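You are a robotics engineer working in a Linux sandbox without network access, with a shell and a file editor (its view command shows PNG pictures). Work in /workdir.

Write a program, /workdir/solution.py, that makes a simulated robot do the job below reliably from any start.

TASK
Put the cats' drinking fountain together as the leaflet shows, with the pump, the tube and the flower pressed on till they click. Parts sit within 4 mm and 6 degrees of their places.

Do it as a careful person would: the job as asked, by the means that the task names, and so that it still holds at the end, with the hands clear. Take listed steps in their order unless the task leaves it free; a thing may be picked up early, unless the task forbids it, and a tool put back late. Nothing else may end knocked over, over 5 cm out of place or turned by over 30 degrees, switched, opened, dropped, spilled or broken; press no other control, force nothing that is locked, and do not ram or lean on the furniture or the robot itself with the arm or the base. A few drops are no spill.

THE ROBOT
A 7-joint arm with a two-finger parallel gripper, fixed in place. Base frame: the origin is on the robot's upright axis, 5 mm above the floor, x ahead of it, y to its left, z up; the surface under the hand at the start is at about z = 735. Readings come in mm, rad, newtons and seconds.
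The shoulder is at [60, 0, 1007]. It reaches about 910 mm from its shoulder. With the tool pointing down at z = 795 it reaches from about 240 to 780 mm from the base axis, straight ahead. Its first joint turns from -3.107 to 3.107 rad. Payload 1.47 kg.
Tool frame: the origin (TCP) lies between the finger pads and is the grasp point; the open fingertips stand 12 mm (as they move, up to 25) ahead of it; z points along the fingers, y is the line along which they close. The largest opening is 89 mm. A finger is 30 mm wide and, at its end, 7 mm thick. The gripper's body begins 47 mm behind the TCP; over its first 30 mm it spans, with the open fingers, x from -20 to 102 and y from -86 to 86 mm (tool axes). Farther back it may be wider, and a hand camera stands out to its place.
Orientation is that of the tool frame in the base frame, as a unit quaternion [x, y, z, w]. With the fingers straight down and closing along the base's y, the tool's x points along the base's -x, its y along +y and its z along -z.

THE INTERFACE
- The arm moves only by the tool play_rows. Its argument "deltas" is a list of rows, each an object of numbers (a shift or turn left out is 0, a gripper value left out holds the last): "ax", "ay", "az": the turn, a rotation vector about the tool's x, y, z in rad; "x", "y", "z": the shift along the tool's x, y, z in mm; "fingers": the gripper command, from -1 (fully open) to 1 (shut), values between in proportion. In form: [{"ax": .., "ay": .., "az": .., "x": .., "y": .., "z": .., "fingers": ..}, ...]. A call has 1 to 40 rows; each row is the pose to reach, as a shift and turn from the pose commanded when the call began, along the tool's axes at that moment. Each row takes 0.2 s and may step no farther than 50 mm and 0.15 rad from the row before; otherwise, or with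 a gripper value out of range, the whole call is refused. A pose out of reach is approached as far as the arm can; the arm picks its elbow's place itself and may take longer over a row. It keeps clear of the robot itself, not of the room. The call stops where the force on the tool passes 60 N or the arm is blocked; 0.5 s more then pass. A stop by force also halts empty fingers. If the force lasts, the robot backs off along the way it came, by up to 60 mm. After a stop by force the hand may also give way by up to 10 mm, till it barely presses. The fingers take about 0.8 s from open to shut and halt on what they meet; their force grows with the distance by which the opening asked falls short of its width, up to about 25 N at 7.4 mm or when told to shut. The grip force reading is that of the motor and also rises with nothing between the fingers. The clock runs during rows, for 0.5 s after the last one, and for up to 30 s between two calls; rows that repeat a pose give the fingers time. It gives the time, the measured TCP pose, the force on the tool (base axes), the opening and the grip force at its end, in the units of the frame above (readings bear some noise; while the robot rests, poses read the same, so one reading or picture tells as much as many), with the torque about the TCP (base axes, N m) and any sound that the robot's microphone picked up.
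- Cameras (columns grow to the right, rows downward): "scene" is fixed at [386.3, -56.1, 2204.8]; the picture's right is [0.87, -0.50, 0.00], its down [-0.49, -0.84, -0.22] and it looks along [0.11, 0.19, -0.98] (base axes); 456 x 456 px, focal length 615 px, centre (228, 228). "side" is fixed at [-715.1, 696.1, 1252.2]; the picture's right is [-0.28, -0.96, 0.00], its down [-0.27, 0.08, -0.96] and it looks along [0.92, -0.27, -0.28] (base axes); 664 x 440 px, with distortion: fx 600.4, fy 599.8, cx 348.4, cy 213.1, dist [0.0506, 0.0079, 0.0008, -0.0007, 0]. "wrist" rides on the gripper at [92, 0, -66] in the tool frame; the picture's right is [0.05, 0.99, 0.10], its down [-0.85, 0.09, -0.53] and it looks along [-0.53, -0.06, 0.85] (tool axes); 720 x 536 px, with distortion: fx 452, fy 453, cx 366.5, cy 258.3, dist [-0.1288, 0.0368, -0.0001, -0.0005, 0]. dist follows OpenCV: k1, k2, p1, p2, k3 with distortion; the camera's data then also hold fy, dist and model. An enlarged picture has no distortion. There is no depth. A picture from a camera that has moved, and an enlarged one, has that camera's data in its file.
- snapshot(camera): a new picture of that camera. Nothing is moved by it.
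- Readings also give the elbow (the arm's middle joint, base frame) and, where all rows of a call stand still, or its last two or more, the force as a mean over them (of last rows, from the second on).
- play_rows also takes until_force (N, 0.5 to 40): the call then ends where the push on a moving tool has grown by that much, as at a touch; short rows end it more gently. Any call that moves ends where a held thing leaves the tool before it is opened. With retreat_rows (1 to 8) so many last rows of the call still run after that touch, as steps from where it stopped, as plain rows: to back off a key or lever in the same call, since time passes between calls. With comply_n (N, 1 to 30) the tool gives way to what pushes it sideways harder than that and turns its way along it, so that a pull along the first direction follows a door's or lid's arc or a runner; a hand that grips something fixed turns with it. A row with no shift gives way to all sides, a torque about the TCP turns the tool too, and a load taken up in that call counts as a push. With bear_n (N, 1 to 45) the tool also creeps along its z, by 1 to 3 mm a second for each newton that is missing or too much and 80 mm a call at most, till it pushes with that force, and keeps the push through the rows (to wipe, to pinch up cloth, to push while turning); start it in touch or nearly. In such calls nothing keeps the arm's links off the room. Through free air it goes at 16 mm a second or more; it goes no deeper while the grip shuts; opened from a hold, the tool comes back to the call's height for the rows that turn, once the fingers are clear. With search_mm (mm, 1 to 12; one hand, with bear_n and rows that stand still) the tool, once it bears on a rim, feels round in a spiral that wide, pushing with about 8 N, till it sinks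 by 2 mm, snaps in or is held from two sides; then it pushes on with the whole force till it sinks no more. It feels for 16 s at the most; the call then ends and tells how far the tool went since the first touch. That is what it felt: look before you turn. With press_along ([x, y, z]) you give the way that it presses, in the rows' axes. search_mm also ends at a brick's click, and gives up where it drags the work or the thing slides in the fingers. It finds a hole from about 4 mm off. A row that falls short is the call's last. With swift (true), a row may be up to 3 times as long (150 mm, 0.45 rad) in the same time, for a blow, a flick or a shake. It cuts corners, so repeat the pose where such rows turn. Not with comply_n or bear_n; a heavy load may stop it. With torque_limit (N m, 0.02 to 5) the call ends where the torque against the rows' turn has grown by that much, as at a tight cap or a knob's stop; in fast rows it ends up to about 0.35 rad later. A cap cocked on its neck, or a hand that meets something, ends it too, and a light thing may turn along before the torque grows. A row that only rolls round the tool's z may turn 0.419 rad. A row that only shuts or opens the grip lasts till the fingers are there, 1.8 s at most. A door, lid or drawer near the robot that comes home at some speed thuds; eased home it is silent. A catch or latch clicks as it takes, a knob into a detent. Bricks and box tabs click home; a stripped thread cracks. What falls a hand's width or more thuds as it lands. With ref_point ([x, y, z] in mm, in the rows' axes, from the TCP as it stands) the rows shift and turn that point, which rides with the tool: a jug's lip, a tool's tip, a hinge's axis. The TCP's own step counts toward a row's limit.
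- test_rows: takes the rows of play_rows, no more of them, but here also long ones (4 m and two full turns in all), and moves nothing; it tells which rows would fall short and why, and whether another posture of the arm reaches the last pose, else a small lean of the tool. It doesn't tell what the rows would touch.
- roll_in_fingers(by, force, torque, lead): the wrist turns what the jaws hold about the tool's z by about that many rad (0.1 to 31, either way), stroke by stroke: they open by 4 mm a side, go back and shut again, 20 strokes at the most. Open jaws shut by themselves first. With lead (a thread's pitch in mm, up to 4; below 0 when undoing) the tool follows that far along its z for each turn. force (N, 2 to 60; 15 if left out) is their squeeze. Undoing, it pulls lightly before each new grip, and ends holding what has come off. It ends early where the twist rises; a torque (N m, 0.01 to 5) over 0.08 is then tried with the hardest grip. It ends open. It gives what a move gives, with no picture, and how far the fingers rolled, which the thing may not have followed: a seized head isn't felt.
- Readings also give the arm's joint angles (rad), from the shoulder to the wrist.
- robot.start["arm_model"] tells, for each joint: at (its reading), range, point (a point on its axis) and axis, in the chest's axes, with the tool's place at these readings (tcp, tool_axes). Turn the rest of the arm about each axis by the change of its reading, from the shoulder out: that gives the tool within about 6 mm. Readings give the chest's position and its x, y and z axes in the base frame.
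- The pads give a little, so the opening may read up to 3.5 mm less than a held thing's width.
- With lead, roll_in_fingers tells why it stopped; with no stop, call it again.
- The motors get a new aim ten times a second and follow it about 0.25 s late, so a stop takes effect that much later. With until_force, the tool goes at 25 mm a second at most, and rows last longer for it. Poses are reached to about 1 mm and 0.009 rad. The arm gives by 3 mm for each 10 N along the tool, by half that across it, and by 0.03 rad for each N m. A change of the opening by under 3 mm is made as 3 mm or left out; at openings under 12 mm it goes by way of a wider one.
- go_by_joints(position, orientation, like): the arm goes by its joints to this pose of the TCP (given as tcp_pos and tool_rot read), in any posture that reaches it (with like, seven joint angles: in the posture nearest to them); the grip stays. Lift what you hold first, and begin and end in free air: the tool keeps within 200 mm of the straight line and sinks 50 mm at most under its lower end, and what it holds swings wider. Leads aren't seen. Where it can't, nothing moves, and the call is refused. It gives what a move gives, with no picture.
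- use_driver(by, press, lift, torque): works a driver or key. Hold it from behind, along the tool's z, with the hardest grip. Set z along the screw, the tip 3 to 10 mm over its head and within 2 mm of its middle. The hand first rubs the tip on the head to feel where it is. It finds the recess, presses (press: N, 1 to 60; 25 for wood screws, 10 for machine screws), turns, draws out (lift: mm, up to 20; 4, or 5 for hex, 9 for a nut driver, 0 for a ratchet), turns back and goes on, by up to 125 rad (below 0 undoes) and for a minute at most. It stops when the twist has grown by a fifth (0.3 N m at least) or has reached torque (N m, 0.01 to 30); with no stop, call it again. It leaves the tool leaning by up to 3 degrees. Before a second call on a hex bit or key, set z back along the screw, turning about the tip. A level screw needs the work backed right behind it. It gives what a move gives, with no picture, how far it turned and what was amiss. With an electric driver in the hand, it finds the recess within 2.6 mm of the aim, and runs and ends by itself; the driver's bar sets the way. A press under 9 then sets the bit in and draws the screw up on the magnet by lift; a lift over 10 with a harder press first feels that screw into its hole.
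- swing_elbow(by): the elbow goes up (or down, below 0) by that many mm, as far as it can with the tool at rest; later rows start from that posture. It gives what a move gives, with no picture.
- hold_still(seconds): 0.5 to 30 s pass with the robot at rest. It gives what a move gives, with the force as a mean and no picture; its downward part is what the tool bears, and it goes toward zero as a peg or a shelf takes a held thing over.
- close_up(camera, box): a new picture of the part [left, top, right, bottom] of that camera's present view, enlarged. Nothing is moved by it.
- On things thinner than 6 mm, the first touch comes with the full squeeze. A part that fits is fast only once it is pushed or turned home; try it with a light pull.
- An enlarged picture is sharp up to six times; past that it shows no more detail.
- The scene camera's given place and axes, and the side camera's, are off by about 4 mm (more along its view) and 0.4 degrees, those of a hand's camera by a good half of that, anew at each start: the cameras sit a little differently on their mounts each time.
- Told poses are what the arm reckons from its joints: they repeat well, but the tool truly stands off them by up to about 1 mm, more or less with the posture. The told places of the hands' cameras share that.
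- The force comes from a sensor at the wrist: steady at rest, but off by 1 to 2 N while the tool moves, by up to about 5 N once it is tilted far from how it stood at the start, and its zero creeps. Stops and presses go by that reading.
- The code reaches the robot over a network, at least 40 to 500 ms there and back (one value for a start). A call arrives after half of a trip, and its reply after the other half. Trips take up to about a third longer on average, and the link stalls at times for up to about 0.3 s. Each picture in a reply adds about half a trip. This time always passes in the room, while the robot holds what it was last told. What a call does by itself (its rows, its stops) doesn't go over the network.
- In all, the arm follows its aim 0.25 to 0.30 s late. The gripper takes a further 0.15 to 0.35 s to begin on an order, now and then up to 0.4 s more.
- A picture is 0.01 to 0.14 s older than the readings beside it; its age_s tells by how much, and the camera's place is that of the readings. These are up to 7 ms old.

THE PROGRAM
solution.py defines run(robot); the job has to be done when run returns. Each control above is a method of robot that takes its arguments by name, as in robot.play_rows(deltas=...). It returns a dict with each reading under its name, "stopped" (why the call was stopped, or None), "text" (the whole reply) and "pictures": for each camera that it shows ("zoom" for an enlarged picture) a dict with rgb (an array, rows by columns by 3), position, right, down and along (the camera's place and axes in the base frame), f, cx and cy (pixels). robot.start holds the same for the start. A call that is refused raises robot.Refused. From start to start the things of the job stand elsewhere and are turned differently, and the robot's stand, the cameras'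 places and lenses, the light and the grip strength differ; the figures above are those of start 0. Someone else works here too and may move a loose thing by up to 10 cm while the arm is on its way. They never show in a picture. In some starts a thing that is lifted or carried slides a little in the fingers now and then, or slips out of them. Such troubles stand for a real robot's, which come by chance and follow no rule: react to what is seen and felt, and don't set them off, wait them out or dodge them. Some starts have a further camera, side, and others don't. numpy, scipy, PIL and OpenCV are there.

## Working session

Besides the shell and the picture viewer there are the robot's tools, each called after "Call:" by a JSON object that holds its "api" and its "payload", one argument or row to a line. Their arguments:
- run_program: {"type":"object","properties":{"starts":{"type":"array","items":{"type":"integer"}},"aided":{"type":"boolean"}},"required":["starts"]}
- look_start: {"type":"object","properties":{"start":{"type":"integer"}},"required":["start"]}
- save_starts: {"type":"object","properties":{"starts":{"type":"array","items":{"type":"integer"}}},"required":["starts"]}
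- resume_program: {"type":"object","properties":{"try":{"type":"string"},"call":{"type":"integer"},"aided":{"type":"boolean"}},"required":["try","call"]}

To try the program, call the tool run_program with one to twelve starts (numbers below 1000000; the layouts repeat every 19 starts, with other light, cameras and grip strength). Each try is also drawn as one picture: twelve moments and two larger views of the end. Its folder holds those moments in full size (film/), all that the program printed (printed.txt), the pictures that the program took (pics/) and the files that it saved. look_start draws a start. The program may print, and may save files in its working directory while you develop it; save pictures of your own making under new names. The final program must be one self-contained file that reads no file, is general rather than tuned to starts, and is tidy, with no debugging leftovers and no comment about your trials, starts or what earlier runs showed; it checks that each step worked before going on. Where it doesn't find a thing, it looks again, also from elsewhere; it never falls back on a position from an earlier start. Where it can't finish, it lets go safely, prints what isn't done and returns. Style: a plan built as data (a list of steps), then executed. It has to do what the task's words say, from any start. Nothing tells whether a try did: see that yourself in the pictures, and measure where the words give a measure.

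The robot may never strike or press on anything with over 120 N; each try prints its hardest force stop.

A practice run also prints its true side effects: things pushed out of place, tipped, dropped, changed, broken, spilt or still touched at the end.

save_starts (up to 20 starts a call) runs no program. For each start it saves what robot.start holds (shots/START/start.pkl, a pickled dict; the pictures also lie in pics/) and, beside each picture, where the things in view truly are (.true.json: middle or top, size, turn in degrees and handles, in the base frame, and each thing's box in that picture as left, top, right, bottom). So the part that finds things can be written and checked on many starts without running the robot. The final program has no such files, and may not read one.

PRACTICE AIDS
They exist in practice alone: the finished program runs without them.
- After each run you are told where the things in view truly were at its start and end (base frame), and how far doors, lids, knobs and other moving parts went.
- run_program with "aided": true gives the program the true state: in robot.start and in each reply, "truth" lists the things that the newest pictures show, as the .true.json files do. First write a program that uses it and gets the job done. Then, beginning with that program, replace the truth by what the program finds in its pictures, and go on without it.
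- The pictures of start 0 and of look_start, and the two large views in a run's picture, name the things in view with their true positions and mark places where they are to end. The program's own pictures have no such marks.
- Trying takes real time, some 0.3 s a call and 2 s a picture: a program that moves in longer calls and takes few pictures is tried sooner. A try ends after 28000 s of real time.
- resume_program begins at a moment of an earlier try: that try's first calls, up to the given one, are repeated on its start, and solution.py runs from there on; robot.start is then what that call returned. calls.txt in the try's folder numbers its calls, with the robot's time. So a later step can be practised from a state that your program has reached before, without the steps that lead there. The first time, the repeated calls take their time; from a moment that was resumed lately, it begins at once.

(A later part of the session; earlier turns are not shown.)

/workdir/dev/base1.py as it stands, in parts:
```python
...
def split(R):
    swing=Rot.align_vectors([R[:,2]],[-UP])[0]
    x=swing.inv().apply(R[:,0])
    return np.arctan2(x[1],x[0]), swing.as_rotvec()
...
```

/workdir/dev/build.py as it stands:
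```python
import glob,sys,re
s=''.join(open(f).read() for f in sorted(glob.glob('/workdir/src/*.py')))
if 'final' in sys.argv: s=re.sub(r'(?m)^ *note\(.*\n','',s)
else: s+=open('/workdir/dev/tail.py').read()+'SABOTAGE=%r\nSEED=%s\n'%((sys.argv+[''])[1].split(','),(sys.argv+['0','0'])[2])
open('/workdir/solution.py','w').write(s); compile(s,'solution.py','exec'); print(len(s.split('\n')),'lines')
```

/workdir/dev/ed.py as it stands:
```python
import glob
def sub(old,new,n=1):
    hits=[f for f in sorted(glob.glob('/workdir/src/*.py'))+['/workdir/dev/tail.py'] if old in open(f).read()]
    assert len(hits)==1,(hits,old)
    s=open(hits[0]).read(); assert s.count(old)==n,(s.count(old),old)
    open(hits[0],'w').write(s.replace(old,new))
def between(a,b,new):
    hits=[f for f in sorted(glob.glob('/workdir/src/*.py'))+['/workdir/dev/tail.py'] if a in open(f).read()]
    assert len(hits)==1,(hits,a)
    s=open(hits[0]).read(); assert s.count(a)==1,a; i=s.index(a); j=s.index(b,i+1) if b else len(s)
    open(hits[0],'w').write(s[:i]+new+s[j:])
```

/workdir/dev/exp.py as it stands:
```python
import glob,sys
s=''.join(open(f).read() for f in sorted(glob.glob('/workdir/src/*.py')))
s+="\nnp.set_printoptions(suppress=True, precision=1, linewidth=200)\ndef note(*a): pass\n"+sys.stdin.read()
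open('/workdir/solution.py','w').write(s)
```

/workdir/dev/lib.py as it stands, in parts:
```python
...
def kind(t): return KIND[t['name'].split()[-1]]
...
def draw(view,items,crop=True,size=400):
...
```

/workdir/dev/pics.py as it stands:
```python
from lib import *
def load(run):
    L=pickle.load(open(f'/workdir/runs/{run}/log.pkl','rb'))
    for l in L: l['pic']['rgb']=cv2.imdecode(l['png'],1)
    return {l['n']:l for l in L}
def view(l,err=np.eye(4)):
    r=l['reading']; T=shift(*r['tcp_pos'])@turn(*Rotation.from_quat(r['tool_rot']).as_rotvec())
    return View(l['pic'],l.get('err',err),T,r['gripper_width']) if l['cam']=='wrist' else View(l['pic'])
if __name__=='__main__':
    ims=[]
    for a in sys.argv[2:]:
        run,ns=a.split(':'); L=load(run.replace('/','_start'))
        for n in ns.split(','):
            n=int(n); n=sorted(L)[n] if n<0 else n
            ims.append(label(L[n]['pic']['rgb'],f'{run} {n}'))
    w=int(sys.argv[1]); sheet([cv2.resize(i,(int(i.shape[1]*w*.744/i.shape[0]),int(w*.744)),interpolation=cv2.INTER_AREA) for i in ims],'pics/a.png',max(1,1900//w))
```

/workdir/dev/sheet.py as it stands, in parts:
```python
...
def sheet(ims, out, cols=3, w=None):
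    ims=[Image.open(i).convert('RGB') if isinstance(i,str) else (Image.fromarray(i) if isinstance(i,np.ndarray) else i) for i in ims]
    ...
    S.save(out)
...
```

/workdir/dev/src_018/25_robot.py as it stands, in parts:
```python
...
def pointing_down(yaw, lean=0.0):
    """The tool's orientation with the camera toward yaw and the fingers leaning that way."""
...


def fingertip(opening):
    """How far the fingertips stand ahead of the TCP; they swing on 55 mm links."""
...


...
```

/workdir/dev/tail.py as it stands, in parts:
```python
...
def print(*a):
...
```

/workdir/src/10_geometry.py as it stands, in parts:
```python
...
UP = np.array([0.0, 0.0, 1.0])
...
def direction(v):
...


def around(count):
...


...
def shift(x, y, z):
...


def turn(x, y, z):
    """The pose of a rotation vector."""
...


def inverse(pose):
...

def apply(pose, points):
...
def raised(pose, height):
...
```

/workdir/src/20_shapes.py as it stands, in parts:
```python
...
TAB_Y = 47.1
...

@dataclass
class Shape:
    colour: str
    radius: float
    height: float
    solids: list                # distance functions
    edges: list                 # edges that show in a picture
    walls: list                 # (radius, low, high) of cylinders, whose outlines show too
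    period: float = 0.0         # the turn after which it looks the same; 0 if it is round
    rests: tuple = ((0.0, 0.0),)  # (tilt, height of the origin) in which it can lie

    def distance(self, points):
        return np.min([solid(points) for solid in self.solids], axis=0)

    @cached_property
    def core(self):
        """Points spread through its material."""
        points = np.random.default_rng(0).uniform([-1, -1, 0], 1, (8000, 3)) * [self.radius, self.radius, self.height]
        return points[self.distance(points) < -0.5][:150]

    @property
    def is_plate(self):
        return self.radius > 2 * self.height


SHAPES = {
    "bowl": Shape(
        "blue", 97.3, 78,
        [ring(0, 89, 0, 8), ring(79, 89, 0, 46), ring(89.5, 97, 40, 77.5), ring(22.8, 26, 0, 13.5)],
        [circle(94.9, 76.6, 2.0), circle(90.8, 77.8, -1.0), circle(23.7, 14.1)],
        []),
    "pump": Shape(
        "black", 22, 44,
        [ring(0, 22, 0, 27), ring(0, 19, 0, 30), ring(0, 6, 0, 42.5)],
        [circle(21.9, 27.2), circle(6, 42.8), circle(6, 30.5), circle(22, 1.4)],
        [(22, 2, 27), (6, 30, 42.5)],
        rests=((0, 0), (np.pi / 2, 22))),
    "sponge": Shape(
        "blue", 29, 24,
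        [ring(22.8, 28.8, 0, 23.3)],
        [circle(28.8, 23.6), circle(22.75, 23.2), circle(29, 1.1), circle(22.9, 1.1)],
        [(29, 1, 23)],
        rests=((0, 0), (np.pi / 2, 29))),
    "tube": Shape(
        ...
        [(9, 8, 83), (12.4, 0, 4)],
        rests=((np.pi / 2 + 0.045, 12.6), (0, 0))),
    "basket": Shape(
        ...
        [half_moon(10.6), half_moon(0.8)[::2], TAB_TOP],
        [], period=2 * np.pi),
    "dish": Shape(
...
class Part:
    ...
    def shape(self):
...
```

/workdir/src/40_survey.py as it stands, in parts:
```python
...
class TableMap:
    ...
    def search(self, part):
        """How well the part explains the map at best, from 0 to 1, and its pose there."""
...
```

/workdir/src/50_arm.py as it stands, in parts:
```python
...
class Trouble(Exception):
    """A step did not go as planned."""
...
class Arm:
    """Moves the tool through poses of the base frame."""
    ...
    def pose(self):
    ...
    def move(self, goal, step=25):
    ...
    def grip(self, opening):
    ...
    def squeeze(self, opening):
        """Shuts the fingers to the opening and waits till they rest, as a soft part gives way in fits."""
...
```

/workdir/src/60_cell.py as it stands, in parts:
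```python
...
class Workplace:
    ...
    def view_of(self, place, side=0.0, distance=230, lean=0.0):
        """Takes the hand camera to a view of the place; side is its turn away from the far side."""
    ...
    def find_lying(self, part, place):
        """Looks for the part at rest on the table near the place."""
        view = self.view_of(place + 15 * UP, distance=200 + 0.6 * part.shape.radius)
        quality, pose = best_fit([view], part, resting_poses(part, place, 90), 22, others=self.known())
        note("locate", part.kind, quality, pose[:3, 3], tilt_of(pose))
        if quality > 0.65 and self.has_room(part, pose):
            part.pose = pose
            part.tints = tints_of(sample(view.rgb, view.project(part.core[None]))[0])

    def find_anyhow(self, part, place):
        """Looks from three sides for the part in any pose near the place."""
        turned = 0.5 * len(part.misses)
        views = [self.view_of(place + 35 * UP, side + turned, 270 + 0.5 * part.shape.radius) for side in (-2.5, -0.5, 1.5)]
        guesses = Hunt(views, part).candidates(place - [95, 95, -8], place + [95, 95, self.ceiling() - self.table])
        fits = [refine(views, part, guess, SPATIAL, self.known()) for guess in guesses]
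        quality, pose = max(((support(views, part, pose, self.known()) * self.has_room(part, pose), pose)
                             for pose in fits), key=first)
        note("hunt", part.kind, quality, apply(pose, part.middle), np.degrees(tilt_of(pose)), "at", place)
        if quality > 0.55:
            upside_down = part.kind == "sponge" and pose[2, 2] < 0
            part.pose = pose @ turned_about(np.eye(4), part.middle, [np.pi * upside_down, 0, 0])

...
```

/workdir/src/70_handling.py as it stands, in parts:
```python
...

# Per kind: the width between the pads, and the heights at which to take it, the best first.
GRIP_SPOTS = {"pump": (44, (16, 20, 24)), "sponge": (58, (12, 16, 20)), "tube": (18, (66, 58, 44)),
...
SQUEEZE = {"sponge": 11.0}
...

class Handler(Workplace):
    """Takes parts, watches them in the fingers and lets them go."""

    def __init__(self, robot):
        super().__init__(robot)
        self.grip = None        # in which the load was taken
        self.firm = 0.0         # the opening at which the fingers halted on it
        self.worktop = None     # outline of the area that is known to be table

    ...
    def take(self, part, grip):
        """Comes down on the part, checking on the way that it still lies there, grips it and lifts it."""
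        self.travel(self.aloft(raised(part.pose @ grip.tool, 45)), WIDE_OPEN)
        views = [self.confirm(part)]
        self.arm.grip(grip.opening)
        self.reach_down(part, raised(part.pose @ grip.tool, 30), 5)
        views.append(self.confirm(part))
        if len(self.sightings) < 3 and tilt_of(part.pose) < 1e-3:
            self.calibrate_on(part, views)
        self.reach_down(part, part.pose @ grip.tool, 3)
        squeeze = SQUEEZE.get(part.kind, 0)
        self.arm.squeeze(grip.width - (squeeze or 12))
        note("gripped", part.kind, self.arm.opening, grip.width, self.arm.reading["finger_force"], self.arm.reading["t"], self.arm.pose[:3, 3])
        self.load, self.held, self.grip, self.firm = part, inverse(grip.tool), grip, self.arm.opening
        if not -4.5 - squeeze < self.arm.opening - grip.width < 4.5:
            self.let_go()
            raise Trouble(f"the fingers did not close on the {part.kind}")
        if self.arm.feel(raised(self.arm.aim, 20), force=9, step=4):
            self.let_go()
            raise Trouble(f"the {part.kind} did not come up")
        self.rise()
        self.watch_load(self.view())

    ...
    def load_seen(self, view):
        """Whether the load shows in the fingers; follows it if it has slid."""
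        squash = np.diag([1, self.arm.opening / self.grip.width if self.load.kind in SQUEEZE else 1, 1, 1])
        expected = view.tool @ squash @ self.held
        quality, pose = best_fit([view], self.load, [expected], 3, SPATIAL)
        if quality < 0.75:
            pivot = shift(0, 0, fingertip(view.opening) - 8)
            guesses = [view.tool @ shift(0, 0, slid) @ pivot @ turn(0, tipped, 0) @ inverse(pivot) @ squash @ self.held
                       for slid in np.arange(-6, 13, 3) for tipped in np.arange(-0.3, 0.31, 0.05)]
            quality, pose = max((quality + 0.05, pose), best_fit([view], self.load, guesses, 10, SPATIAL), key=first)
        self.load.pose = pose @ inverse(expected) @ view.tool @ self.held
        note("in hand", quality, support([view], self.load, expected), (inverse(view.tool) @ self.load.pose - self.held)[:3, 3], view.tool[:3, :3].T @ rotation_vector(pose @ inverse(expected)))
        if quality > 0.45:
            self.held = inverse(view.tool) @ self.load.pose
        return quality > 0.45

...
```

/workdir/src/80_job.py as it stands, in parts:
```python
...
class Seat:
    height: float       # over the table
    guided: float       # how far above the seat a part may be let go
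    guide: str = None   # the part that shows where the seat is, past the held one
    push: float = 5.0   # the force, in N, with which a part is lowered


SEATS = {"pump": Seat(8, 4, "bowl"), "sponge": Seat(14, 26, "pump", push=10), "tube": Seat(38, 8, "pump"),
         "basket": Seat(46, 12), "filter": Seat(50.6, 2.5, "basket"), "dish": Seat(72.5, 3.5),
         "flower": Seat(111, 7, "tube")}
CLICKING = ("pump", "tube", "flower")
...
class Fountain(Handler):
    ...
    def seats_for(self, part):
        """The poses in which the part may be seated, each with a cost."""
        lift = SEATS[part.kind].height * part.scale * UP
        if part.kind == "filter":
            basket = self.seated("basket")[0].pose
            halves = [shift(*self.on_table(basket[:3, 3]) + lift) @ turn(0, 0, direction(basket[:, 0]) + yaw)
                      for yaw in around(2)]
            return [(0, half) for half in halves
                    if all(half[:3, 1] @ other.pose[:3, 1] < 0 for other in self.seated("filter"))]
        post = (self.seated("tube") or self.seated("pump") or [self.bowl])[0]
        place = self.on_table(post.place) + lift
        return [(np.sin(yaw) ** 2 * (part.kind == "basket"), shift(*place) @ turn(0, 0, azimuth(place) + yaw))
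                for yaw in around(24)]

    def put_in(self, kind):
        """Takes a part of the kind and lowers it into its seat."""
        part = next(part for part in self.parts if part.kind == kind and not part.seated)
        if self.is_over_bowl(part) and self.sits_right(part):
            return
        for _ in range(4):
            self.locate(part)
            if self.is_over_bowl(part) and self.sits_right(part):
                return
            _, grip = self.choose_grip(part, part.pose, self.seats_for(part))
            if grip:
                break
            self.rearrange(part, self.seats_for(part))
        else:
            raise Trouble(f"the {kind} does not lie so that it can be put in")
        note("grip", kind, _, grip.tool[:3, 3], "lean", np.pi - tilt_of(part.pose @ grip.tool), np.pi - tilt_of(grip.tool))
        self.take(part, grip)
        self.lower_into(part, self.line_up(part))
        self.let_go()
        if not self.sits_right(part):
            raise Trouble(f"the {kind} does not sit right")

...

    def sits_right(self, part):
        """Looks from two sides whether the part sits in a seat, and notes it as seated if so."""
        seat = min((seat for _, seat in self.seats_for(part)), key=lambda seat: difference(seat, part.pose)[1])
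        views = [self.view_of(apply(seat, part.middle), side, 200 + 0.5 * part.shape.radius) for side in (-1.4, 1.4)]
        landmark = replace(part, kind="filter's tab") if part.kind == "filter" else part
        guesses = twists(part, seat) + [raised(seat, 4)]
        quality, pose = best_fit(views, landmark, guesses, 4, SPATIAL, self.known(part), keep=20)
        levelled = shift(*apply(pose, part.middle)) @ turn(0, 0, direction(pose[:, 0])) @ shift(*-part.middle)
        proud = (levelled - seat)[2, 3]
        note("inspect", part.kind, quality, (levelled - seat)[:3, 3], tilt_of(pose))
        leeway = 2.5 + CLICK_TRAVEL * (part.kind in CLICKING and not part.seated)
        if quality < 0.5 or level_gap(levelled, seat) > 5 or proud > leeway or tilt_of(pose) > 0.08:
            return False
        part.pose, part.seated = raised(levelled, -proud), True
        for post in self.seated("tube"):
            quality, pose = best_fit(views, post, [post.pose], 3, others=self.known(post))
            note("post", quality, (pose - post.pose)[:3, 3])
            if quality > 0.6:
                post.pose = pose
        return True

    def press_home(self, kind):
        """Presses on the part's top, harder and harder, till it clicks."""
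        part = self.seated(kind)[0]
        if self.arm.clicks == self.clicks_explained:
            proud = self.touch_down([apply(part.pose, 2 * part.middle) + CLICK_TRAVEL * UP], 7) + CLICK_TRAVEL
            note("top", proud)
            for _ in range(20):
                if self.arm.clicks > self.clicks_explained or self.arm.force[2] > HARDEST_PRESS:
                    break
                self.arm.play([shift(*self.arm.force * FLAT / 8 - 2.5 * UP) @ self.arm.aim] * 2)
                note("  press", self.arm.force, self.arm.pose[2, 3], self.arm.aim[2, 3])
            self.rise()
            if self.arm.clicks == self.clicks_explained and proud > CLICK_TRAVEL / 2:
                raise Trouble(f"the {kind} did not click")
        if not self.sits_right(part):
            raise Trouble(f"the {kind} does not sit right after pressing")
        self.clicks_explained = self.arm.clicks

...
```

```bash
cd /workdir && cat > dev/hunts.py <<'EOF'
# collects hunts (three views + truth) from the logs into a pickle
from pics import *
import re
out=[]
for d in sorted(glob.glob('runs/0[12]*_*')):
    if int(d[5:8])<15: continue
    try: N=open(d+'/notes.txt').read().split('\n')
    except: continue
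    if not any(' hunt ' in n for n in N): continue
    L={l['n']:l for l in pickle.load(open(d+'/log.pkl','rb'))}; ns=[]
    for ln in N:
        m=re.match(r' *#(\d+) .* pic wrist',ln)
        if m: ns.append(int(m[1]))
        if ln.strip().startswith('hunt '):
            k,q=ln.split()[1:3]; br=[np.array(x.split(),float) for x in re.findall(r'\[([^\]]*)\]',ln)]
            l=L[ns[-1]]; T=[t for n in ns[-3:] for t in (L[n]['truth'] or []) if kind(t)==k]
            seated=[Part(p['kind'],p['pose'],p['scale']).place for p in l['parts'] if p['seated'] and p['kind']==k]
            T=[t for t in T if all(np.linalg.norm(t['centre']-s)>8 for s in seated)]
            t=min(T,key=lambda t:np.linalg.norm(t['centre']-br[0])) if T else None
            if len(br)<2: continue
            print(len(out),d[5:],ns[-1],k,q,'tilt',ln.split(']')[1].split()[0],'| true',t and (t['tilt'],(t['centre']-br[1]).round(),'err',round(np.linalg.norm(t['centre']-br[0]),1)))
            out.append(dict(run=d[5:],logs=[L[n] for n in ns[-3:]],kind=k,place=br[1],truth=t,first=L[ns[-4]]))
pickle.dump(out,open('dev/hunts.pkl','wb'))
EOF
python3 dev/hunts.py | cut -c1-140
```

```text
0 020_start15 131 sponge 0.85 tilt 140.8 | true (39, array([-13., -10.,  41.]), 'err', np.float64(1.3))
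1 020_start15 346 filter 0.87 tilt 0.77 | true (0, array([ 11., -38.,  15.]), 'err', np.float64(2.6))
2 021_start11 80 pump 0.81 tilt 89.72 | true (90, array([ 7., 52., 32.]), 'err', np.float64(1.5))
3 021_start11 99 pump 0.58 tilt 147.92 | true (90, array([-11.,  -9.,  31.]), 'err', np.float64(1.6))
4 021_start11 129 pump 0.58 tilt 17.81 | true (90, array([ 1.,  2., 31.]), 'err', np.float64(20.3))
5 021_start11 158 pump 0.59 tilt 149.55 | true (90, array([14.,  4., 31.]), 'err', np.float64(15.1))
6 021_start11 177 pump 0.64 tilt 163.31 | true (90, array([-6.,  8., 31.]), 'err', np.float64(12.8))
7 021_start11 206 pump 0.57 tilt 161.5 | true (90, array([11.,  2., 31.]), 'err', np.float64(4.5))
8 021_start11 236 pump 0.79 tilt 90.14 | true (90, array([ 5.,  1., 31.]), 'err', np.float64(2.1))
9 021_start11 351 sponge 0.92 tilt 36.41 | true (36, array([ 7., -0., 36.]), 'err', np.float64(2.1))
10 021_start11 452 tube 0.85 tilt 45.64 | true (45, array([-12.,  36.,  66.]), 'err', np.float64(1.8))
11 021_start11 540 basket 0.31 tilt 35.43 | true (0, array([191., -55.,  15.]), 'err', np.float64(91.9))
12 021_start11 616 filter 0.6 tilt 44.19 | true (52, array([-16.,   8., 111.]), 'err', np.float64(3.7))
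13 021_start11 646 filter 0.5 tilt 7.19 | true (53, array([ -0.,   1., 111.]), 'err', np.float64(93.9))
14 021_start11 661 filter 0.53 tilt 16.09 | true (53, array([ -23., -127.,  111.]), 'err', np.float64(40.8))
15 021_start11 669 filter 0.7 tilt 52.94 | true (53, array([-46.,  -5., 111.]), 'err', np.float64(2.2))
16 021_start11 712 filter 0.38 tilt 52.67 | true (0, array([ 133.,  -86., -726.]), 'err', np.float64(815.8))
17 021_start11 725 filter 0.5 tilt 14.99 | true (0, array([ -18., -464., -726.]), 'err', np.float64(921.3))
18 021_start11 734 filter 0.51 tilt 5.51 | true (0, array([ -43., -341., -726.]), 'err', np.float64(877.1))
19 021_start11 746 filter 0.54 tilt 9.99 | true (0, array([   2., -463., -726.]), 'err', np.float64(889.5))
20 021_start11 757 filter 0.57 tilt 3.26 | true (0, array([ -43., -341., -726.]), 'err', np.float64(877.5))
21 021_start11 784 filter 0.52 tilt 4.86 | true (0, array([ -20., -464., -726.]), 'err', np.float64(887.4))
22 021_start11 794 filter 0.39 tilt 4.78 | true (0, array([ -43., -341., -726.]), 'err', np.float64(872.3))
23 021_start11 808 filter 0.52 tilt 1.46 | true (0, array([   2., -464., -726.]), 'err', np.float64(902.6))
24 021_start11 816 filter 0.49 tilt 15.56 | true (0, array([ -43., -341., -726.]), 'err', np.float64(880.2))
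25 021_start11 834 filter 0.51 tilt 2.45 | true (0, array([ -20., -464., -726.]), 'err', np.float64(892.3))
26 021_start11 842 filter 0.0 tilt 1.65 | true (0, array([ -43., -341., -726.]), 'err', np.float64(861.8))
27 021_start11 856 filter 0.55 tilt 22.75 | true (0, array([   1., -463., -726.]), 'err', np.float64(909.5))
28 021_start11 865 filter 0.52 tilt 15.72 | true (0, array([ -43., -341., -726.]), 'err', np.float64(880.6))
29 021_start11 880 filter 0.54 tilt 5.83 | true (0, array([ -19., -464., -726.]), 'err', np.float64(889.1))
30 021_start11 889 filter 0.54 tilt 22.81 | true (0, array([ -43., -341., -726.]), 'err', np.float64(882.5))
31 021_start11 902 filter 0.59 tilt 1.34 | true (0, array([   1., -463., -726.]), 'err', np.float64(894.0))
32 021_start11 925 filter 0.49 tilt 8.0 | true (0, array([ -20., -464., -726.]), 'err', np.float64(878.0))
33 021_start11 934 filter 0.53 tilt 27.35 | true (0, array([ -43., -341., -726.]), 'err', np.float64(888.1))
34 021_start11 947 filter 0.56 tilt 7.17 | true (0, array([  -1., -466., -726.]), 'err', np.float64(913.3))
35 021_start11 970 filter 0.5 tilt 4.95 | true (0, array([ -20., -464., -726.]), 'err', np.float64(878.4))
36 021_start11 978 filter 0.5 tilt 9.35 | true (0, array([ -43., -341., -726.]), 'err', np.float64(882.2))
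37 021_start11 992 filter 0.54 tilt 6.56 | true (0, array([  -1., -464., -726.]), 'err', np.float64(896.0))
38 021_start11 1001 filter 0.48 tilt 10.18 | true (0, array([ -43., -341., -726.]), 'err', np.float64(875.6))
39 021_start11 1016 filter 0.52 tilt 4.8 | true (0, array([ -19., -464., -726.]), 'err', np.float64(889.5))
40 021_start11 1025 filter 0.53 tilt 5.64 | true (0, array([ -43., -341., -726.]), 'err', np.float64(878.8))
41 021_start11 1038 filter 0.55 tilt 24.01 | true (0, array([  13., -460., -726.]), 'err', np.float64(905.3))
42 021_start11 1062 filter 0.49 tilt 7.81 | true (0, array([ -19., -464., -726.]), 'err', np.float64(910.9))
43 021_start11 1071 filter 0.5 tilt 0.62 | true (0, array([ -43., -341., -726.]), 'err', np.float64(873.3))
44 021_start11 1084 filter 0.55 tilt 12.8 | true (0, array([  -1., -465., -726.]), 'err', np.float64(906.8))
45 021_start12 65 pump 0.9 tilt 12.9 | true (13, array([ 18., -26.,  34.]), 'err', np.float64(1.1))
46 021_start12 155 sponge 0.88 tilt 5.84 | true (6, array([-0.,  2., 24.]), 'err', np.float64(1.0))
47 021_start12 174 sponge 0.88 tilt 6.15 | true (6, array([-1., -4., 24.]), 'err', np.float64(0.5))
48 021_start12 192 sponge 0.89 tilt 173.17 | true (6, array([  7., -10.,  24.]), 'err', np.float64(0.8))
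49 021_start12 291 tube 0.88 tilt 25.61 | true (26, array([-34.,   6.,  52.]), 'err', np.float64(0.7))
50 021_start12 400 basket 0.72 tilt 25.68 | true (26, array([107., -97.,  60.]), 'err', np.float64(0.6))
51 021_start12 467 filter 0.78 tilt 7.67 | true (7, array([10.,  0., 69.]), 'err', np.float64(0.4))
52 021_start12 544 filter 0.9 tilt 0.2 | true (0, array([108.,  34.,  13.]), 'err', np.float64(0.9))
53 021_start12 619 dish 0.77 tilt 24.24 | true (24, array([-93.,  41.,  50.]), 'err', np.float64(0.5))
54 021_start12 640 dish 0.81 tilt 24.45 | true (25, array([ 1.,  1., 50.]), 'err', np.float64(1.0))
55 021_start12 661 dish 0.83 tilt 24.68 | true (25, array([ 1.,  2., 50.]), 'err', np.float64(0.9))
56 021_start12 682 dish 0.82 tilt 24.47 | true (25, array([ 0.,  0., 50.]), 'err', np.float64(0.7))
57 021_start12 706 dish 0.82 tilt 24.72 | true (25, array([ 1.,  1., 51.]), 'err', np.float64(0.9))
58 021_start12 729 dish 0.83 tilt 24.76 | true (25, array([-0.,  0., 51.]), 'err', np.float64(0.6))
59 021_start12 750 dish 0.8 tilt 24.74 | true (25, array([-0.,  0., 51.]), 'err', np.float64(0.6))
60 021_start13 62 pump 0.93 tilt 11.63 | true (12, array([18.,  2., 34.]), 'err', np.float64(0.5))
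61 021_start14 67 pump 0.86 tilt 135.34 | true (135, array([62., 32., 28.]), 'err', np.float64(1.0))
62 021_start14 87 pump 0.76 tilt 89.99 | true (90, array([33., 43., 30.]), 'err', np.float64(1.3))
63 021_start14 107 pump 0.6 tilt 154.29 | true (90, array([ 5.,  4., 30.]), 'err', np.float64(13.1))
64 021_start14 126 pump 0.89 tilt 0.46 | true (0, array([20.,  9., 30.]), 'err', np.float64(1.0))
65 021_start14 234 sponge 0.94 tilt 120.3 | true (120, array([ 32., -26.,  40.]), 'err', np.float64(0.8))
66 021_start14 284 tube 0.83 tilt 91.86 | true (93, array([-56.,  -9.,  20.]), 'err', np.float64(0.6))
67 021_start14 306 tube 0.82 tilt 92.65 | true (93, array([ 9., 10., 20.]), 'err', np.float64(0.4))
68 021_start14 328 tube 0.81 tilt 92.37 | true (93, array([10.,  9., 20.]), 'err', np.float64(1.0))
69 021_start14 349 tube 0.83 tilt 92.34 | true (93, array([12.,  7., 20.]), 'err', np.float64(0.5))
70 021_start14 377 tube 0.82 tilt 92.47 | true (93, array([12.,  8., 20.]), 'err', np.float64(0.7))
71 021_start14 398 tube 0.82 tilt 92.42 | true (93, array([12.,  8., 20.]), 'err', np.float64(0.4))
72 021_start14 417 tube 0.81 tilt 92.67 | true (93, array([13.,  8., 20.]), 'err', np.float64(0.7))
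73 021_start14 436 tube 0.82 tilt 92.74 | true (93, array([11.,  7., 20.]), 'err', np.float64(0.7))
74 021_start17 62 pump 0.76 tilt 90.29 | true (90, array([38., -3., 28.]), 'err', np.float64(0.7))
75 021_start17 166 sponge 0.94 tilt 26.91 | true (27, array([ 6.,  1., 30.]), 'err', np.float64(0.1))
76 021_start17 188 sponge 0.95 tilt 155.32 | true (24, array([-2.,  0., 29.]), 'err', np.float64(1.2))
77 021_start17 208 sponge 0.96 tilt 157.63 | true (22, array([-16.,   1.,  28.]), 'err', np.float64(1.0))
78 021_start17 228 sponge 0.96 tilt 20.21 | true (20, array([-16.,   0.,  28.]), 'err', np.float64(0.5))
79 021_start17 255 sponge 0.95 tilt 161.43 | true (18, array([-15.,   1.,  27.]), 'err', np.float64(1.1))
80 021_start17 376 tube 0.83 tilt 45.41 | true (45, array([-16., -34.,  59.]), 'err', np.float64(0.4))
81 021_start17 474 basket 0.36 tilt 44.1 | true (0, array([-155.,   74.,   13.]), 'err', np.float64(102.8))
82 021_start17 599 filter 0.89 tilt 6.32 | true (7, array([ 10., -10.,  64.]), 'err', np.float64(0.7))
83 021_start17 677 dish 0.0 tilt 5.01 | true (0, array([154.,  66.,  15.]), 'err', np.float64(188.6))
84 021_start17 777 flower 0.79 tilt 1.16 | true (0, array([ 31., -19.,  90.]), 'err', np.float64(0.3))
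```

```bash
cd /workdir && for f in runs/01[5-9]_*/notes.txt runs/02*/notes.txt; do python3 - $f <<'EOF'
import sys,re
N=open(sys.argv[1]).read().split('\n'); on=False
for l in N:
    l=l.strip()
    if l.startswith('gripped sponge'): on=True; s=sys.argv[1][5:-10]+' '+' '.join(l.split()[2:5])
    elif on and l.startswith('in hand'): b=re.findall(r'\[([^\]]*)\]',l); s+=' | z%s r%s'%(b[0].split()[2],b[1].split()[1] if len(b)>1 else '')
    elif on and l.startswith('lowered'): b=re.findall(r'\[([^\]]*)\]',l); s+=' low %s'%b[1].split()[2]
    elif on and (l.startswith('inspect') or l.startswith('trouble')): print(s,l[:22]); on=False
EOF
done
```

```text
015_start15 50.0 59.78 2.4 | z-1.1 r0.01 | z10.5 r0.01 | z1.3 r-0. trouble: the part slip
015_start2 49.9 56.47 0.9 | z0.03 r-0. | z2. r0. | z0.59 r0.01 low -1.6 inspect sponge 0.93 [-
015_start3 46.7 53.73 12.7 | z3.8 r-0.01 trouble: the part slip
015_start3 44.4 53.73 20.4 | z2.6 r-0.01 trouble: the part slip
015_start3 47.6 53.73 5.3 | z1. r0.01 | z-0.28 r0. | z0.73 r0. low -1.6 inspect sponge 0.94 [0
015_start6 56.0 62.31 2.6 | z1.2 r-0.01 | z0.34 r0. | z0.01 r-0. low 21.4 inspect sponge 0.95 [-
015_start8 47.5 53.8 9.5 | z1.6 r-0.01 trouble: the part slip
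015_start8 47.5 53.8 9.5 | z1.4 r-0.01 | z-0.24 r0.01 | z-0.09 r0. low 17. inspect sponge 0.95 [0
018_start1 52.5 61.56 5.6 | z0.38 r-0.01 | z-0.38 r0.01 | z-0.25 r-0. low -0.01 inspect sponge 0.96 [-
018_start10 54.1 62.03 8.0 | z1.7 r-0. | z-0.06 r0. | z0.28 r0. low 23.1 inspect sponge 0.95 [ 
018_start11 50.8 61.35 1.1 | z-2.5 r0. | z-0.16 r0. | z-0.12 r-0. low 24.4 inspect sponge 0.94 [-
018_start15 49.2 59.7 2.1 | z0.63 r-0.01 | z0.4 r0.01 | z1.3 r-0. low 21.4 inspect sponge 0.93 [-
018_start3 45.2 53.84 9.6 | z1.5 r-0.01 | z-0.52 r0.01 | z-0.03 r0. low -1.2 inspect sponge 0.38 [-
018_start4 49.0 59.25 2.2 | z2.7 r-0.01 | z0.55 r0.01 | z-0.72 r0. low 18.6 inspect sponge 0.96 [0
018_start5 45.6 56.27 1.8 | z-0.18 r-0. | z-0.12 r0.01 | z0.11 r0. low -1.8 inspect sponge 0.96 [0
018_start7 53.2 61.54 6.8 | z2.1 r-0.01 | z-0.02 r0.01 | z-0.09 r0. low 22. inspect sponge 0.39 [-
018_start8 46.0 53.82 10.8 | z1.7 r-0. | z-0.35 r0.01 | z1.1 r0.01 low 19.7 inspect sponge 0.94 [0
018_start9 45.6 55.92 2.5 | z1.9 r-0.02 | z-0. r0.01 | z-0.13 r0.01 low -2.3 inspect sponge 0.94 [0
020_start15 47.2 59.74 1.6 | z0.7 r0.01 | z5.4 r0. | z2.4 r0. low 33.3 low 1. inspect sponge 0.38 [-
020_start15 59.2 59.61 26.2 | z-0.7 r-0.02 | z0.18 r0.01 | z-0.13 r-0.01 low 0.97 inspect sponge 0.93 [-
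021_start11 49.7 60.68 1.2 | z0.77 r-0.01 | z-0.7 r0.01 | z0.1 r0. trouble: sabotage
021_start11 49.7 60.61 1.6 | z-1.9 r0.03 | z0.65 r0.02 | z0.22 r0.01 low -0.85 inspect sponge 0.93 [ 
021_start12 48.3 58.17 5.6 | z1.2 r-0.01 | z-0.72 r0.02 | z-0.01 r0. trouble: sabotage
021_start12 48.8 58.25 5.8 | z2.4 r-0.01 | z-0.77 r0.02 | z-0.26 r0. low -0.97 inspect sponge 0.94 [0
021_start13 50.0 58.05 7.8 | z1.3 r0. | z0.18 r0.01 | z-0.38 r0. trouble: sabotage
021_start14 49.3 58.75 2.5 | z0.16 r-0.01 | z0.07 r0. | z0.48 r0.01 trouble: sabotage
021_start17 47.2 54.45 7.8 | z1.2 r-0.01 | z-0.06 r0. | z-0.34 r0.01 trouble: sabotage
021_start17 47.2 54.58 7.8 | z0.43 r-0. | z-0.56 r0. | z0.47 r0. low 16.8 inspect sponge 0.95 [-
```

```bash
cd /workdir && grep -A12 "gripped sponge" runs/020_start15/notes.txt | grep -o "#[0-9]* .*pic" | head -8 | tr '\n' ' '
```

```text
#97 t195.7 pic #100 t199.4 pic #103 t202.0 pic #113 t224.8 pic #115 t230.0 pic #148 t295.5 pic #150 t297.1 pic #152 t298.8 pic 
```

```bash
cd /workdir && cp -r src dev/src_021 && cd dev && python3 - <<'EOF'
from ed import *
between('# Per kind: the width between the pads','class Handler(','''
@dataclass
class Hold:
    """A place at which a kind of part can be taken."""
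    width: float        # between the pads
    heights: tuple      # the best first
    cost: float = 0.0
    aside: float = 0.0  # how far its middle lies off the part's axis, along the line of closing
    give: float = 0.0   # how far the part is squashed there
    yaws: tuple = tuple(around(24))


HOLDS = {"pump": [Hold(44, (16, 20, 24))],
         "sponge": [Hold(11.6, (22,), aside=23), Hold(58, (12, 16, 20), cost=2, give=11)],
         "tube": [Hold(18, (66, 58, 44))],
         "basket": [Hold(30, (18, 23))],
         "filter": [Hold(28, (19.5, 23), yaws=(-np.pi / 2, np.pi / 2)), Hold(12, (19.5, 23), 0.5, yaws=(0, np.pi))],
         "dish": [Hold(31, (22, 26))],
         "flower": [Hold(52, (18, 22))]}


@dataclass
class Grip:
    tool: np.ndarray    # the tool's pose in the part's frame
    width: float        # of the part, between the pads
    opening: float      # of the fingers, before and after
    give: float


def grips_of(part, awkward):
    """The ways to take the part as it lies, each with a cost; the awkward ones only on demand."""
    axis = part.pose[:3, 2]
    for hold in HOLDS[part.kind]:
        if abs(axis[2]) > 0.85 or part.shape.is_plate or hold.aside:
            frame = part.pose @ turn(np.pi * (axis[2] < 0), 0, 0)
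            yaws, leans, spins, pads = hold.yaws, (0, 0.22, 0.4, 0.55, 0.7), (0,), ((0, 6),)
            if awkward:
                leans, pads = leans + (-0.25, -0.5), pads + ((-8, 6), (8, 6))
        else:
            frame = turn(0, 0, direction(axis))
            yaws, leans = around(2), (0, 0.3, -0.3, 0.6, -0.6, 0.8, 0.95, 1.1)
            spins = (0, -0.2, 0.2, -0.4, 0.4) if awkward else (0,)
            pads = ((0, 6), (-7, 6), (7, 6), (-8, 3), (8, 3), (-10, 3), (-11, 2))
        width = part.scale * hold.width
        for yaw, lean, spin, (rank, height), (offset, bite) in product(yaws, leans, spins, enumerate(hold.heights), pads):
            tool = turn(0, 0, spin) @ inverse(part.pose) @ frame @ pointing_down(yaw, lean)
            tool[:3, 3] = part.scale * np.array([0, TAB_Y * (part.kind == "filter"), height])
            tool = tool @ shift(-offset, part.scale * hold.aside, bite - fingertip(width))
            cost = hold.cost + 0.3 * rank + 0.02 * abs(offset) + 0.05 * (6 - bite) + 2 * abs(spin)
            yield cost, Grip(tool, width, width + (6 if awkward or hold.aside else 10), hold.give)


''')
sub('''        squeeze = SQUEEZE.get(part.kind, 0)
        self.arm.squeeze(grip.width - (squeeze or 12))
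''','''        self.arm.squeeze(grip.width - (grip.give or 12))
''')
sub("if not -4.5 - squeeze <","if not -4.5 - grip.give <")
sub("if self.load.kind in SQUEEZE else 1","if self.grip.give else 1")
EOF
cd .. && grep -n "#9[0-7]\|#8[0-9]\|sponge" runs/020_start15/notes.txt | head -14; python3 dev/exp.py <<'EOF'
def run(robot):
    pass
EOF
python3 - <<'EOF'
import sys; sys.path.insert(0,'/workdir/dev')
from pics import *
L=load('020_start15')
for n in sorted(L):
    if 80<n<98:
        l=L[n]; print(n,l['table'],[(p['kind'],p['pose'][:3,3].round(1),round(p['scale'],3)) for p in l['parts'] if p['kind'] in('pump','sponge')], l['reading']['tcp_pos'],l['reading']['tool_rot'])
EOF
```

```text
8:    spot sponge 0.46 [143.2 515.  747.1]
21:    spot sponge 0.51 [143.3 514.9 747.4]
36:    spot sponge 0.53 [143.3 505.  759.7]
79:    #81 t173.0 pic wrist
80:    locate sponge 0.98 [143.4 503.7 747.4] 0.0
81:    grip sponge 0.6 [-0.  -0.  27.2] lean 0.0 0.0
82:    #83 t176.7 pic wrist
83:    confirm sponge 0.96 [-0.01  0.18  0.  ]
84:    #87 t182.3 pic wrist
85:    confirm sponge 0.98 [ 0.18 -0.14  0.  ]
87:#90 t187.9 STOP stopped in row 1: the held thing left the tool; the commanded pose is now the measured one [143.3, 504.5, 774.0] 50.4
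88:    gripped sponge 47.2 59.74 1.6 192.7 [143.2 504.6 773.9]
89:    #97 t195.7 pic wrist
96:    lowered sponge [0. 0. 0.] [-0.   1.  33.3] [0.  0.  0.4] 1Traceback (most recent call last):
  File "<stdin>", line 6, in <module>
TypeError: 'NoneType' object is not subscriptable
```

```bash
cd /workdir/dev && python3 - <<'EOF'
from ed import *
sub('''    push: float = 5.0   # the force, in N, with which a part is lowered
''','''    push: float = 5.0   # the force, in N, with which a part is lowered
    short: float = 0.0  # how far above the seat the fingers run out of room
''')
sub('"sponge": Seat(14, 26, "pump", push=10)','"sponge": Seat(14, 17, "pump", push=10, short=9)')
sub('''        lift = SEATS[part.kind].height * part.scale * UP
''','''        lift = (SEATS[part.kind].height * part.scale + SEATS[part.kind].short) * UP
''')
sub('''        views = [self.view_of(apply(seat, part.middle), side, 200''','''        seat = raised(seat, -SEATS[part.kind].short)
        views = [self.view_of(apply(seat, part.middle), side, 200''')
# per-kind certainty
sub('''    rests: tuple = ((0.0, 0.0),)  # (tilt, height of the origin) in which it can lie
''','''    rests: tuple = ((0.0, 0.0),)  # (tilt, height of the origin) in which it can lie
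    sure: float = 0.6           # the share of its edges that a picture must bear out
''')
sub("rests=((0, 0), (np.pi / 2, 22))),","rests=((0, 0), (np.pi / 2, 22)), sure=0.7),")
sub("rests=((0, 0), (np.pi / 2, 29))),","rests=((0, 0), (np.pi / 2, 29)), sure=0.72),")
sub("rests=((np.pi / 2 + 0.045, 12.6), (0, 0))),","rests=((np.pi / 2 + 0.045, 12.6), (0, 0)), sure=0.68),")
sub("[], period=2 * np.pi),","[], period=2 * np.pi, sure=0.64),")
sub("if quality > 0.65 and self.has_room","if quality > part.shape.sure and self.has_room")
sub("        if quality > 0.55:\n","        if quality > part.shape.sure:\n")
sub("    def sits_right(self, part):","    def sits_right(self, part, pressed=False):")
sub("(part.kind in CLICKING and not part.seated)","(part.kind in CLICKING and not pressed)")
sub("if quality < 0.5 or level_gap","if quality < part.shape.sure or level_gap")
sub('''        part = self.seated(kind)[0]
        if self.arm.clicks''','''        if not self.seated(kind):
            self.put_in(kind)
        part = self.seated(kind)[0]
        part.seated = False
        if self.arm.clicks''')
sub('''        if not self.sits_right(part):
            raise Trouble(f"the {kind} does not sit right after''','''        if not self.sits_right(part, pressed=True):
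            raise Trouble(f"the {kind} does not sit right after''')
EOF
cd .. && python3 dev/build.py
```

```text
1672 lines
```

Call:
{"api": "run_program", "payload": {
  "starts": [15,3],
  "aided": true
}}

```text
start 15: the program ran to its end; ended at 604 s after 263 calls; force stops 0; side effects: none; picture: runs/022_start15/film.png
truly, at the start (base frame, mm): fountain bowl middle [362.0, 567.0, 788.0], turned -41.0 degrees; sponge sleeve middle [144.0, 503.0, 761.0], turned -54.0 degrees; filter basket middle [610.0, 283.0, 763.0], turned -69.0 degrees; charcoal filter middle [4.0, 735.0, 762.0], turned -121.0 degrees; charcoal filter middle [496.0, 148.0, 762.0], turned 160.0 degrees; drinking dish middle [235.0, 816.0, 765.0], turned -37.0 degrees; fountain pump middle [320.0, 362.0, 771.0], turned 30.0 degrees; riser tube middle [282.0, 672.0, 759.0], turned -150.0 degrees; flower spout middle [114.0, 604.0, 762.0], turned -67.0 degrees
truly, at the end (base frame, mm): fountain bowl middle [335.0, 526.0, 788.0], turned -41.0 degrees; sponge sleeve middle [119.0, 499.0, 761.0], turned -38.0 degrees; filter basket middle [610.0, 283.0, 763.0], turned -69.0 degrees; charcoal filter middle [4.0, 735.0, 762.0], turned -121.0 degrees; charcoal filter middle [496.0, 148.0, 762.0], turned 160.0 degrees; drinking dish middle [235.0, 816.0, 765.0], turned -37.0 degrees; fountain pump middle [335.0, 526.0, 779.0], turned 63.0 degrees; riser tube middle [282.0, 672.0, 759.0], turned -150.0 degrees; flower spout middle [114.0, 604.0, 762.0], turned -67.0 degrees
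trouble: the bowl is not where it was
trouble: the pump does not sit right
trouble: the fingers did not close on the sponge
trouble: the fingers did not close on the sponge
trouble: the fingers did not close on the sponge
trouble: the fingers did not close on the sponge
trouble: the fingers did not close on the sponge
trouble: the fingers did not close on the sponge
trouble: the fingers did not close on the sponge
trouble: the fingers did not close on the sponge
not done: slip the sponge over the pump; set the tube on the pump; press the tube till it clicks; lower the basket over the tube; lay the first filter in the basket; lay the second filter in the basket; lower the dish over the tube; set the flower on the tube; press the flower till it clicks; take the hand away
END seated 2 heard snap peak 42 N cpu 228

start 3: the program ran to its end; ended at 600 s after 314 calls; force stops 0; side effects: none; picture: runs/022_start3/film.png
truly, at the start (base frame, mm): fountain bowl middle [602.0, 188.0, 768.0], turned -37.0 degrees; sponge sleeve middle [530.0, 50.0, 743.0], turned 16.0 degrees; filter basket middle [443.0, 523.0, 745.0], turned -19.0 degrees; charcoal filter middle [283.0, 394.0, 744.0], turned -51.0 degrees; charcoal filter middle [704.0, -127.0, 744.0], turned -52.0 degrees; drinking dish middle [816.0, 11.0, 747.0], turned 28.0 degrees; fountain pump middle [628.0, -20.0, 753.0], turned 179.0 degrees; riser tube middle [487.0, 311.0, 742.0], turned -62.0 degrees; flower spout middle [625.0, 415.0, 745.0], turned 168.0 degrees
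truly, at the end (base frame, mm): fountain bowl middle [605.0, 190.0, 768.0], turned -37.0 degrees; sponge sleeve middle [604.0, 189.0, 756.0], turned 23.0 degrees; filter basket middle [605.0, 190.0, 788.0], turned 20.0 degrees; charcoal filter middle [591.0, 227.0, 791.0], turned 19.0 degrees; charcoal filter middle [620.0, 153.0, 791.0], turned -160.0 degrees; drinking dish middle [605.0, 190.0, 814.0], turned 32.0 degrees; fountain pump middle [605.0, 190.0, 760.0], turned -177.0 degrees; riser tube middle [605.0, 190.0, 807.0], turned 109.0 degrees; flower spout middle [605.0, 190.0, 849.0], turned 168.0 degrees
trouble: the filter no longer lies where it did
END seated 9 heard snap snap snap peak 23 N cpu 51
```

```bash
cd /workdir && grep -A14 "grip sponge" runs/022_start3/notes.txt | cut -c1-120; grep "gripped sponge" runs/022_start15/notes.txt; grep -B22 -A6 "does not sit" runs/022_start15/notes.txt | grep -v pic | cut -c1-120; grep -A4 "gripped sponge" runs/022_start15/notes.txt | head -5
```

```text
    grip sponge 2.62 [-0.   0.  27.2] lean 0.0 0.0
    #69 t144.4 pic wrist
    confirm sponge 0.96 [0.08 0.05 0.  ]
    #73 t150.3 pic wrist
    confirm sponge 0.95 [-0.53 -0.4   0.  ]
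    calibrated 731.72 0.9309 [-1.5 -1.1 -3.6] [0.97 0.94]
    gripped sponge 45.2 54.25 9.6 157.8 [529.4  49.  759.7]
    #80 t161.3 pic wrist
    in hand 0.96 0.32 [1.3 0.2 0.4] [ 0.01 -0.    0.01]
    #83 t164.8 pic wrist
    in hand 0.93 0.67 [ 0.22  0.18 -0.77] [0.   0.01 0.01]
    guide pump 0.8 [-0.49  0.31  0.  ] [0. 0. 0.]
    #85 t166.6 pic wrist
    in hand 0.9 0.87 [ 0.21  0.04 -0.01] [-0.    0.01 -0.  ]
    lowered sponge [0. 0. 0.] [-0.1  0.2 -4. ] [0.2 0.7 0.3] 1
    gripped sponge 4.4 11.98 25.1 244.9 [166.1 512.6 790.7]
    gripped sponge 4.4 11.98 25.3 296.9 [165.1 505.7 790.4]
    gripped sponge 4.0 11.98 24.8 345.8 [160.3 505.2 790.8]
    gripped sponge 4.4 11.98 24.8 393.5 [157.5 504.8 790.3]
    gripped sponge 4.4 11.98 25.2 441.9 [153.8 497.3 790.3]
    gripped sponge 4.4 11.98 25.0 491.6 [149.9 496.7 790.4]
    gripped sponge 4.4 11.98 24.8 540.4 [147.3 496.5 791.3]
    gripped sponge 4.0 11.98 24.7 588.7 [144.2 496.2 791.2]
    in hand 0.94 0.67 [-0.5 -0.2  1.8] [-0.    0.01 -0.  ]
    locate pump 0.94 [433.8 346.9 747. ] 0.0
    grip pump 0.99 [-0.   0.  37.9] lean 0.0 0.0
    confirm pump 0.89 [ 0.25 -0.15  0.  ]
    confirm pump 0.93 [0.46 0.34 0.  ]
    calibrated 747.0 1.0323 [-0.6 -1.7  0.4] [0.87 0.94]
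    gripped pump 45.2 45.3 27.0 122.7 [434.5 346.5 785.1]
    in hand 0.94 0.35 [-0.59  0.57 -0.64] [ 0.   -0.02 -0.  ]
    in hand 0.93 0.58 [ 0.5 -0.4 -1.1] [ 0.  0. -0.]
    guide bowl 0.59 [ 0.69 -0.29  0.  ] [0. 0. 0.]
    in hand 0.93 0.75 [-0.56  0.11  0.79] [-0.   -0.01 -0.  ]
    lowered pump [0. 0. 0.] [0.3 0.1 2.6] [ 0.1 -0.4  0.4] 0
    inspect pump 0.66 [-0.83 -0.17  0.17] 0.01
trouble: the pump does not sit right
    fountain bowl 0.94 [-0.79  0.69  0.  ]
    inspect pump 0.75 [ 0.71 -0.22  0.38] 0.01
done: set the pump in the bowl
    gripped sponge 4.4 11.98 25.1 244.9 [166.1 512.6 790.7]
trouble: the fingers did not close on the sponge
    #127 t251.2 pic wrist
    fountain bowl 0.94 [ 0.98 -0.04  0.  ]
    #129 t254.3 pic wrist
```

```bash
cd /workdir && grep -n "^12[0-6] \|^11[5-9] " runs/022_start15/calls.txt | cut -c1-150; python3 dev/exp.py <<'EOF'
def run(robot):
    a=Arm(robot)
    print(a.opening,a.reading['finger_force'])
    robot.snapshot(camera='wrist')
    a.move(raised(a.aim,60),10)
    robot.snapshot(camera='wrist')
    a.move(raised(a.aim,100),30);a.move(shift(60,0,0)@a.aim,30); robot.hold_still(seconds=20)
    robot.snapshot(camera='wrist')
    print(a.opening,a.reading['finger_force'])
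EOF
sed -n 116,126p runs/022_start15/calls.txt | cut -c1-150
```

```text
115:115 235.0 s play_rows
116:116 238.0 s play_rows
117:117 238.1 s snapshot
118:118 239.1 s play_rows
119:119 241.9 s play_rows
120:120 243.3 s play_rows
121:121 244.1 s play_rows
122:122 244.9 s play_rows
123:123 246.1 s play_rows
124:124 247.9 s play_rows
125:125 248.7 s play_rows
126:126 251.2 s play_rows
116 238.0 s play_rows
117 238.1 s snapshot
118 239.1 s play_rows
119 241.9 s play_rows
120 243.3 s play_rows
121 244.1 s play_rows
122 244.9 s play_rows
123 246.1 s play_rows
124 247.9 s play_rows
125 248.7 s play_rows
126 251.2 s play_rows
```

Call:
{"api": "resume_program", "payload": {
  "try": "022_start15",
  "call": 122
}}

```text
start 15: the program ran to its end; ended at 270 s after 7 calls; force stops 0; side effects: wf sleeve is still touched; picture: runs/023_start15/film.png
truly, at the start (base frame, mm): fountain bowl middle [362.0, 567.0, 788.0], turned -41.0 degrees; sponge sleeve middle [144.0, 503.0, 761.0], turned -54.0 degrees; filter basket middle [610.0, 283.0, 763.0], turned -69.0 degrees; charcoal filter middle [4.0, 735.0, 762.0], turned -121.0 degrees; charcoal filter middle [496.0, 148.0, 762.0], turned 160.0 degrees; drinking dish middle [235.0, 816.0, 765.0], turned -37.0 degrees; fountain pump middle [320.0, 362.0, 771.0], turned 30.0 degrees; riser tube middle [282.0, 672.0, 759.0], turned -150.0 degrees; flower spout middle [114.0, 604.0, 762.0], turned -67.0 degrees
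truly, at the end (base frame, mm): fountain bowl middle [335.0, 526.0, 788.0], turned -41.0 degrees; sponge sleeve middle [202.0, 502.0, 921.0], turned -52.0 degrees; filter basket middle [610.0, 283.0, 763.0], turned -69.0 degrees; charcoal filter middle [4.0, 735.0, 762.0], turned -121.0 degrees; charcoal filter middle [496.0, 148.0, 762.0], turned 160.0 degrees; drinking dish middle [235.0, 816.0, 765.0], turned -37.0 degrees; fountain pump middle [335.0, 526.0, 779.0], turned 63.0 degrees; riser tube middle [282.0, 672.0, 759.0], turned -150.0 degrees; flower spout middle [114.0, 604.0, 762.0], turned -67.0 degrees; leaflet middle [627.0, 685.0, 879.0], turned -42.0 degrees
4.4 25.0
4.4 24.2
```

```bash
cd /workdir && ls runs/023_start15/pics | grep png | tail -3; grep -B2 "inspect pump 0.66" runs/022_start15/notes.txt; python3 - <<'EOF'
import sys; sys.path.insert(0,'/workdir/dev')
from pics import *
import re
ims=[cv2.resize(cv2.imread(f)[150:536,130:600,::-1],(470,386)) for f in sorted(glob.glob('runs/023_start15/pics/*.png'))[-3::2]]
L=load('022_start15'); N=open('runs/022_start15/notes.txt').read()
ns=[int(x) for x in re.search(r'#(\d+) .*\n *#(\d+) .*\n *inspect pump 0.66',N).groups()]
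for n in ns:
    l=L[n]; P=[Part(p['kind'],p['pose'],p['scale'],p['seated']) for p in l['parts']]; v=view(l)
    ims.append(cv2.resize(draw(v,[(P[7],P[7].pose,[P[0]])]),(386,386)))
sheet(ims,'pics/a.png',4)
EOF
```

```text
149_wrist.png
151_wrist.png
156_wrist.png
    #77 t147.9 pic wrist
    #79 t153.1 pic wrist
    inspect pump 0.66 [-0.83 -0.17  0.17] 0.01
```

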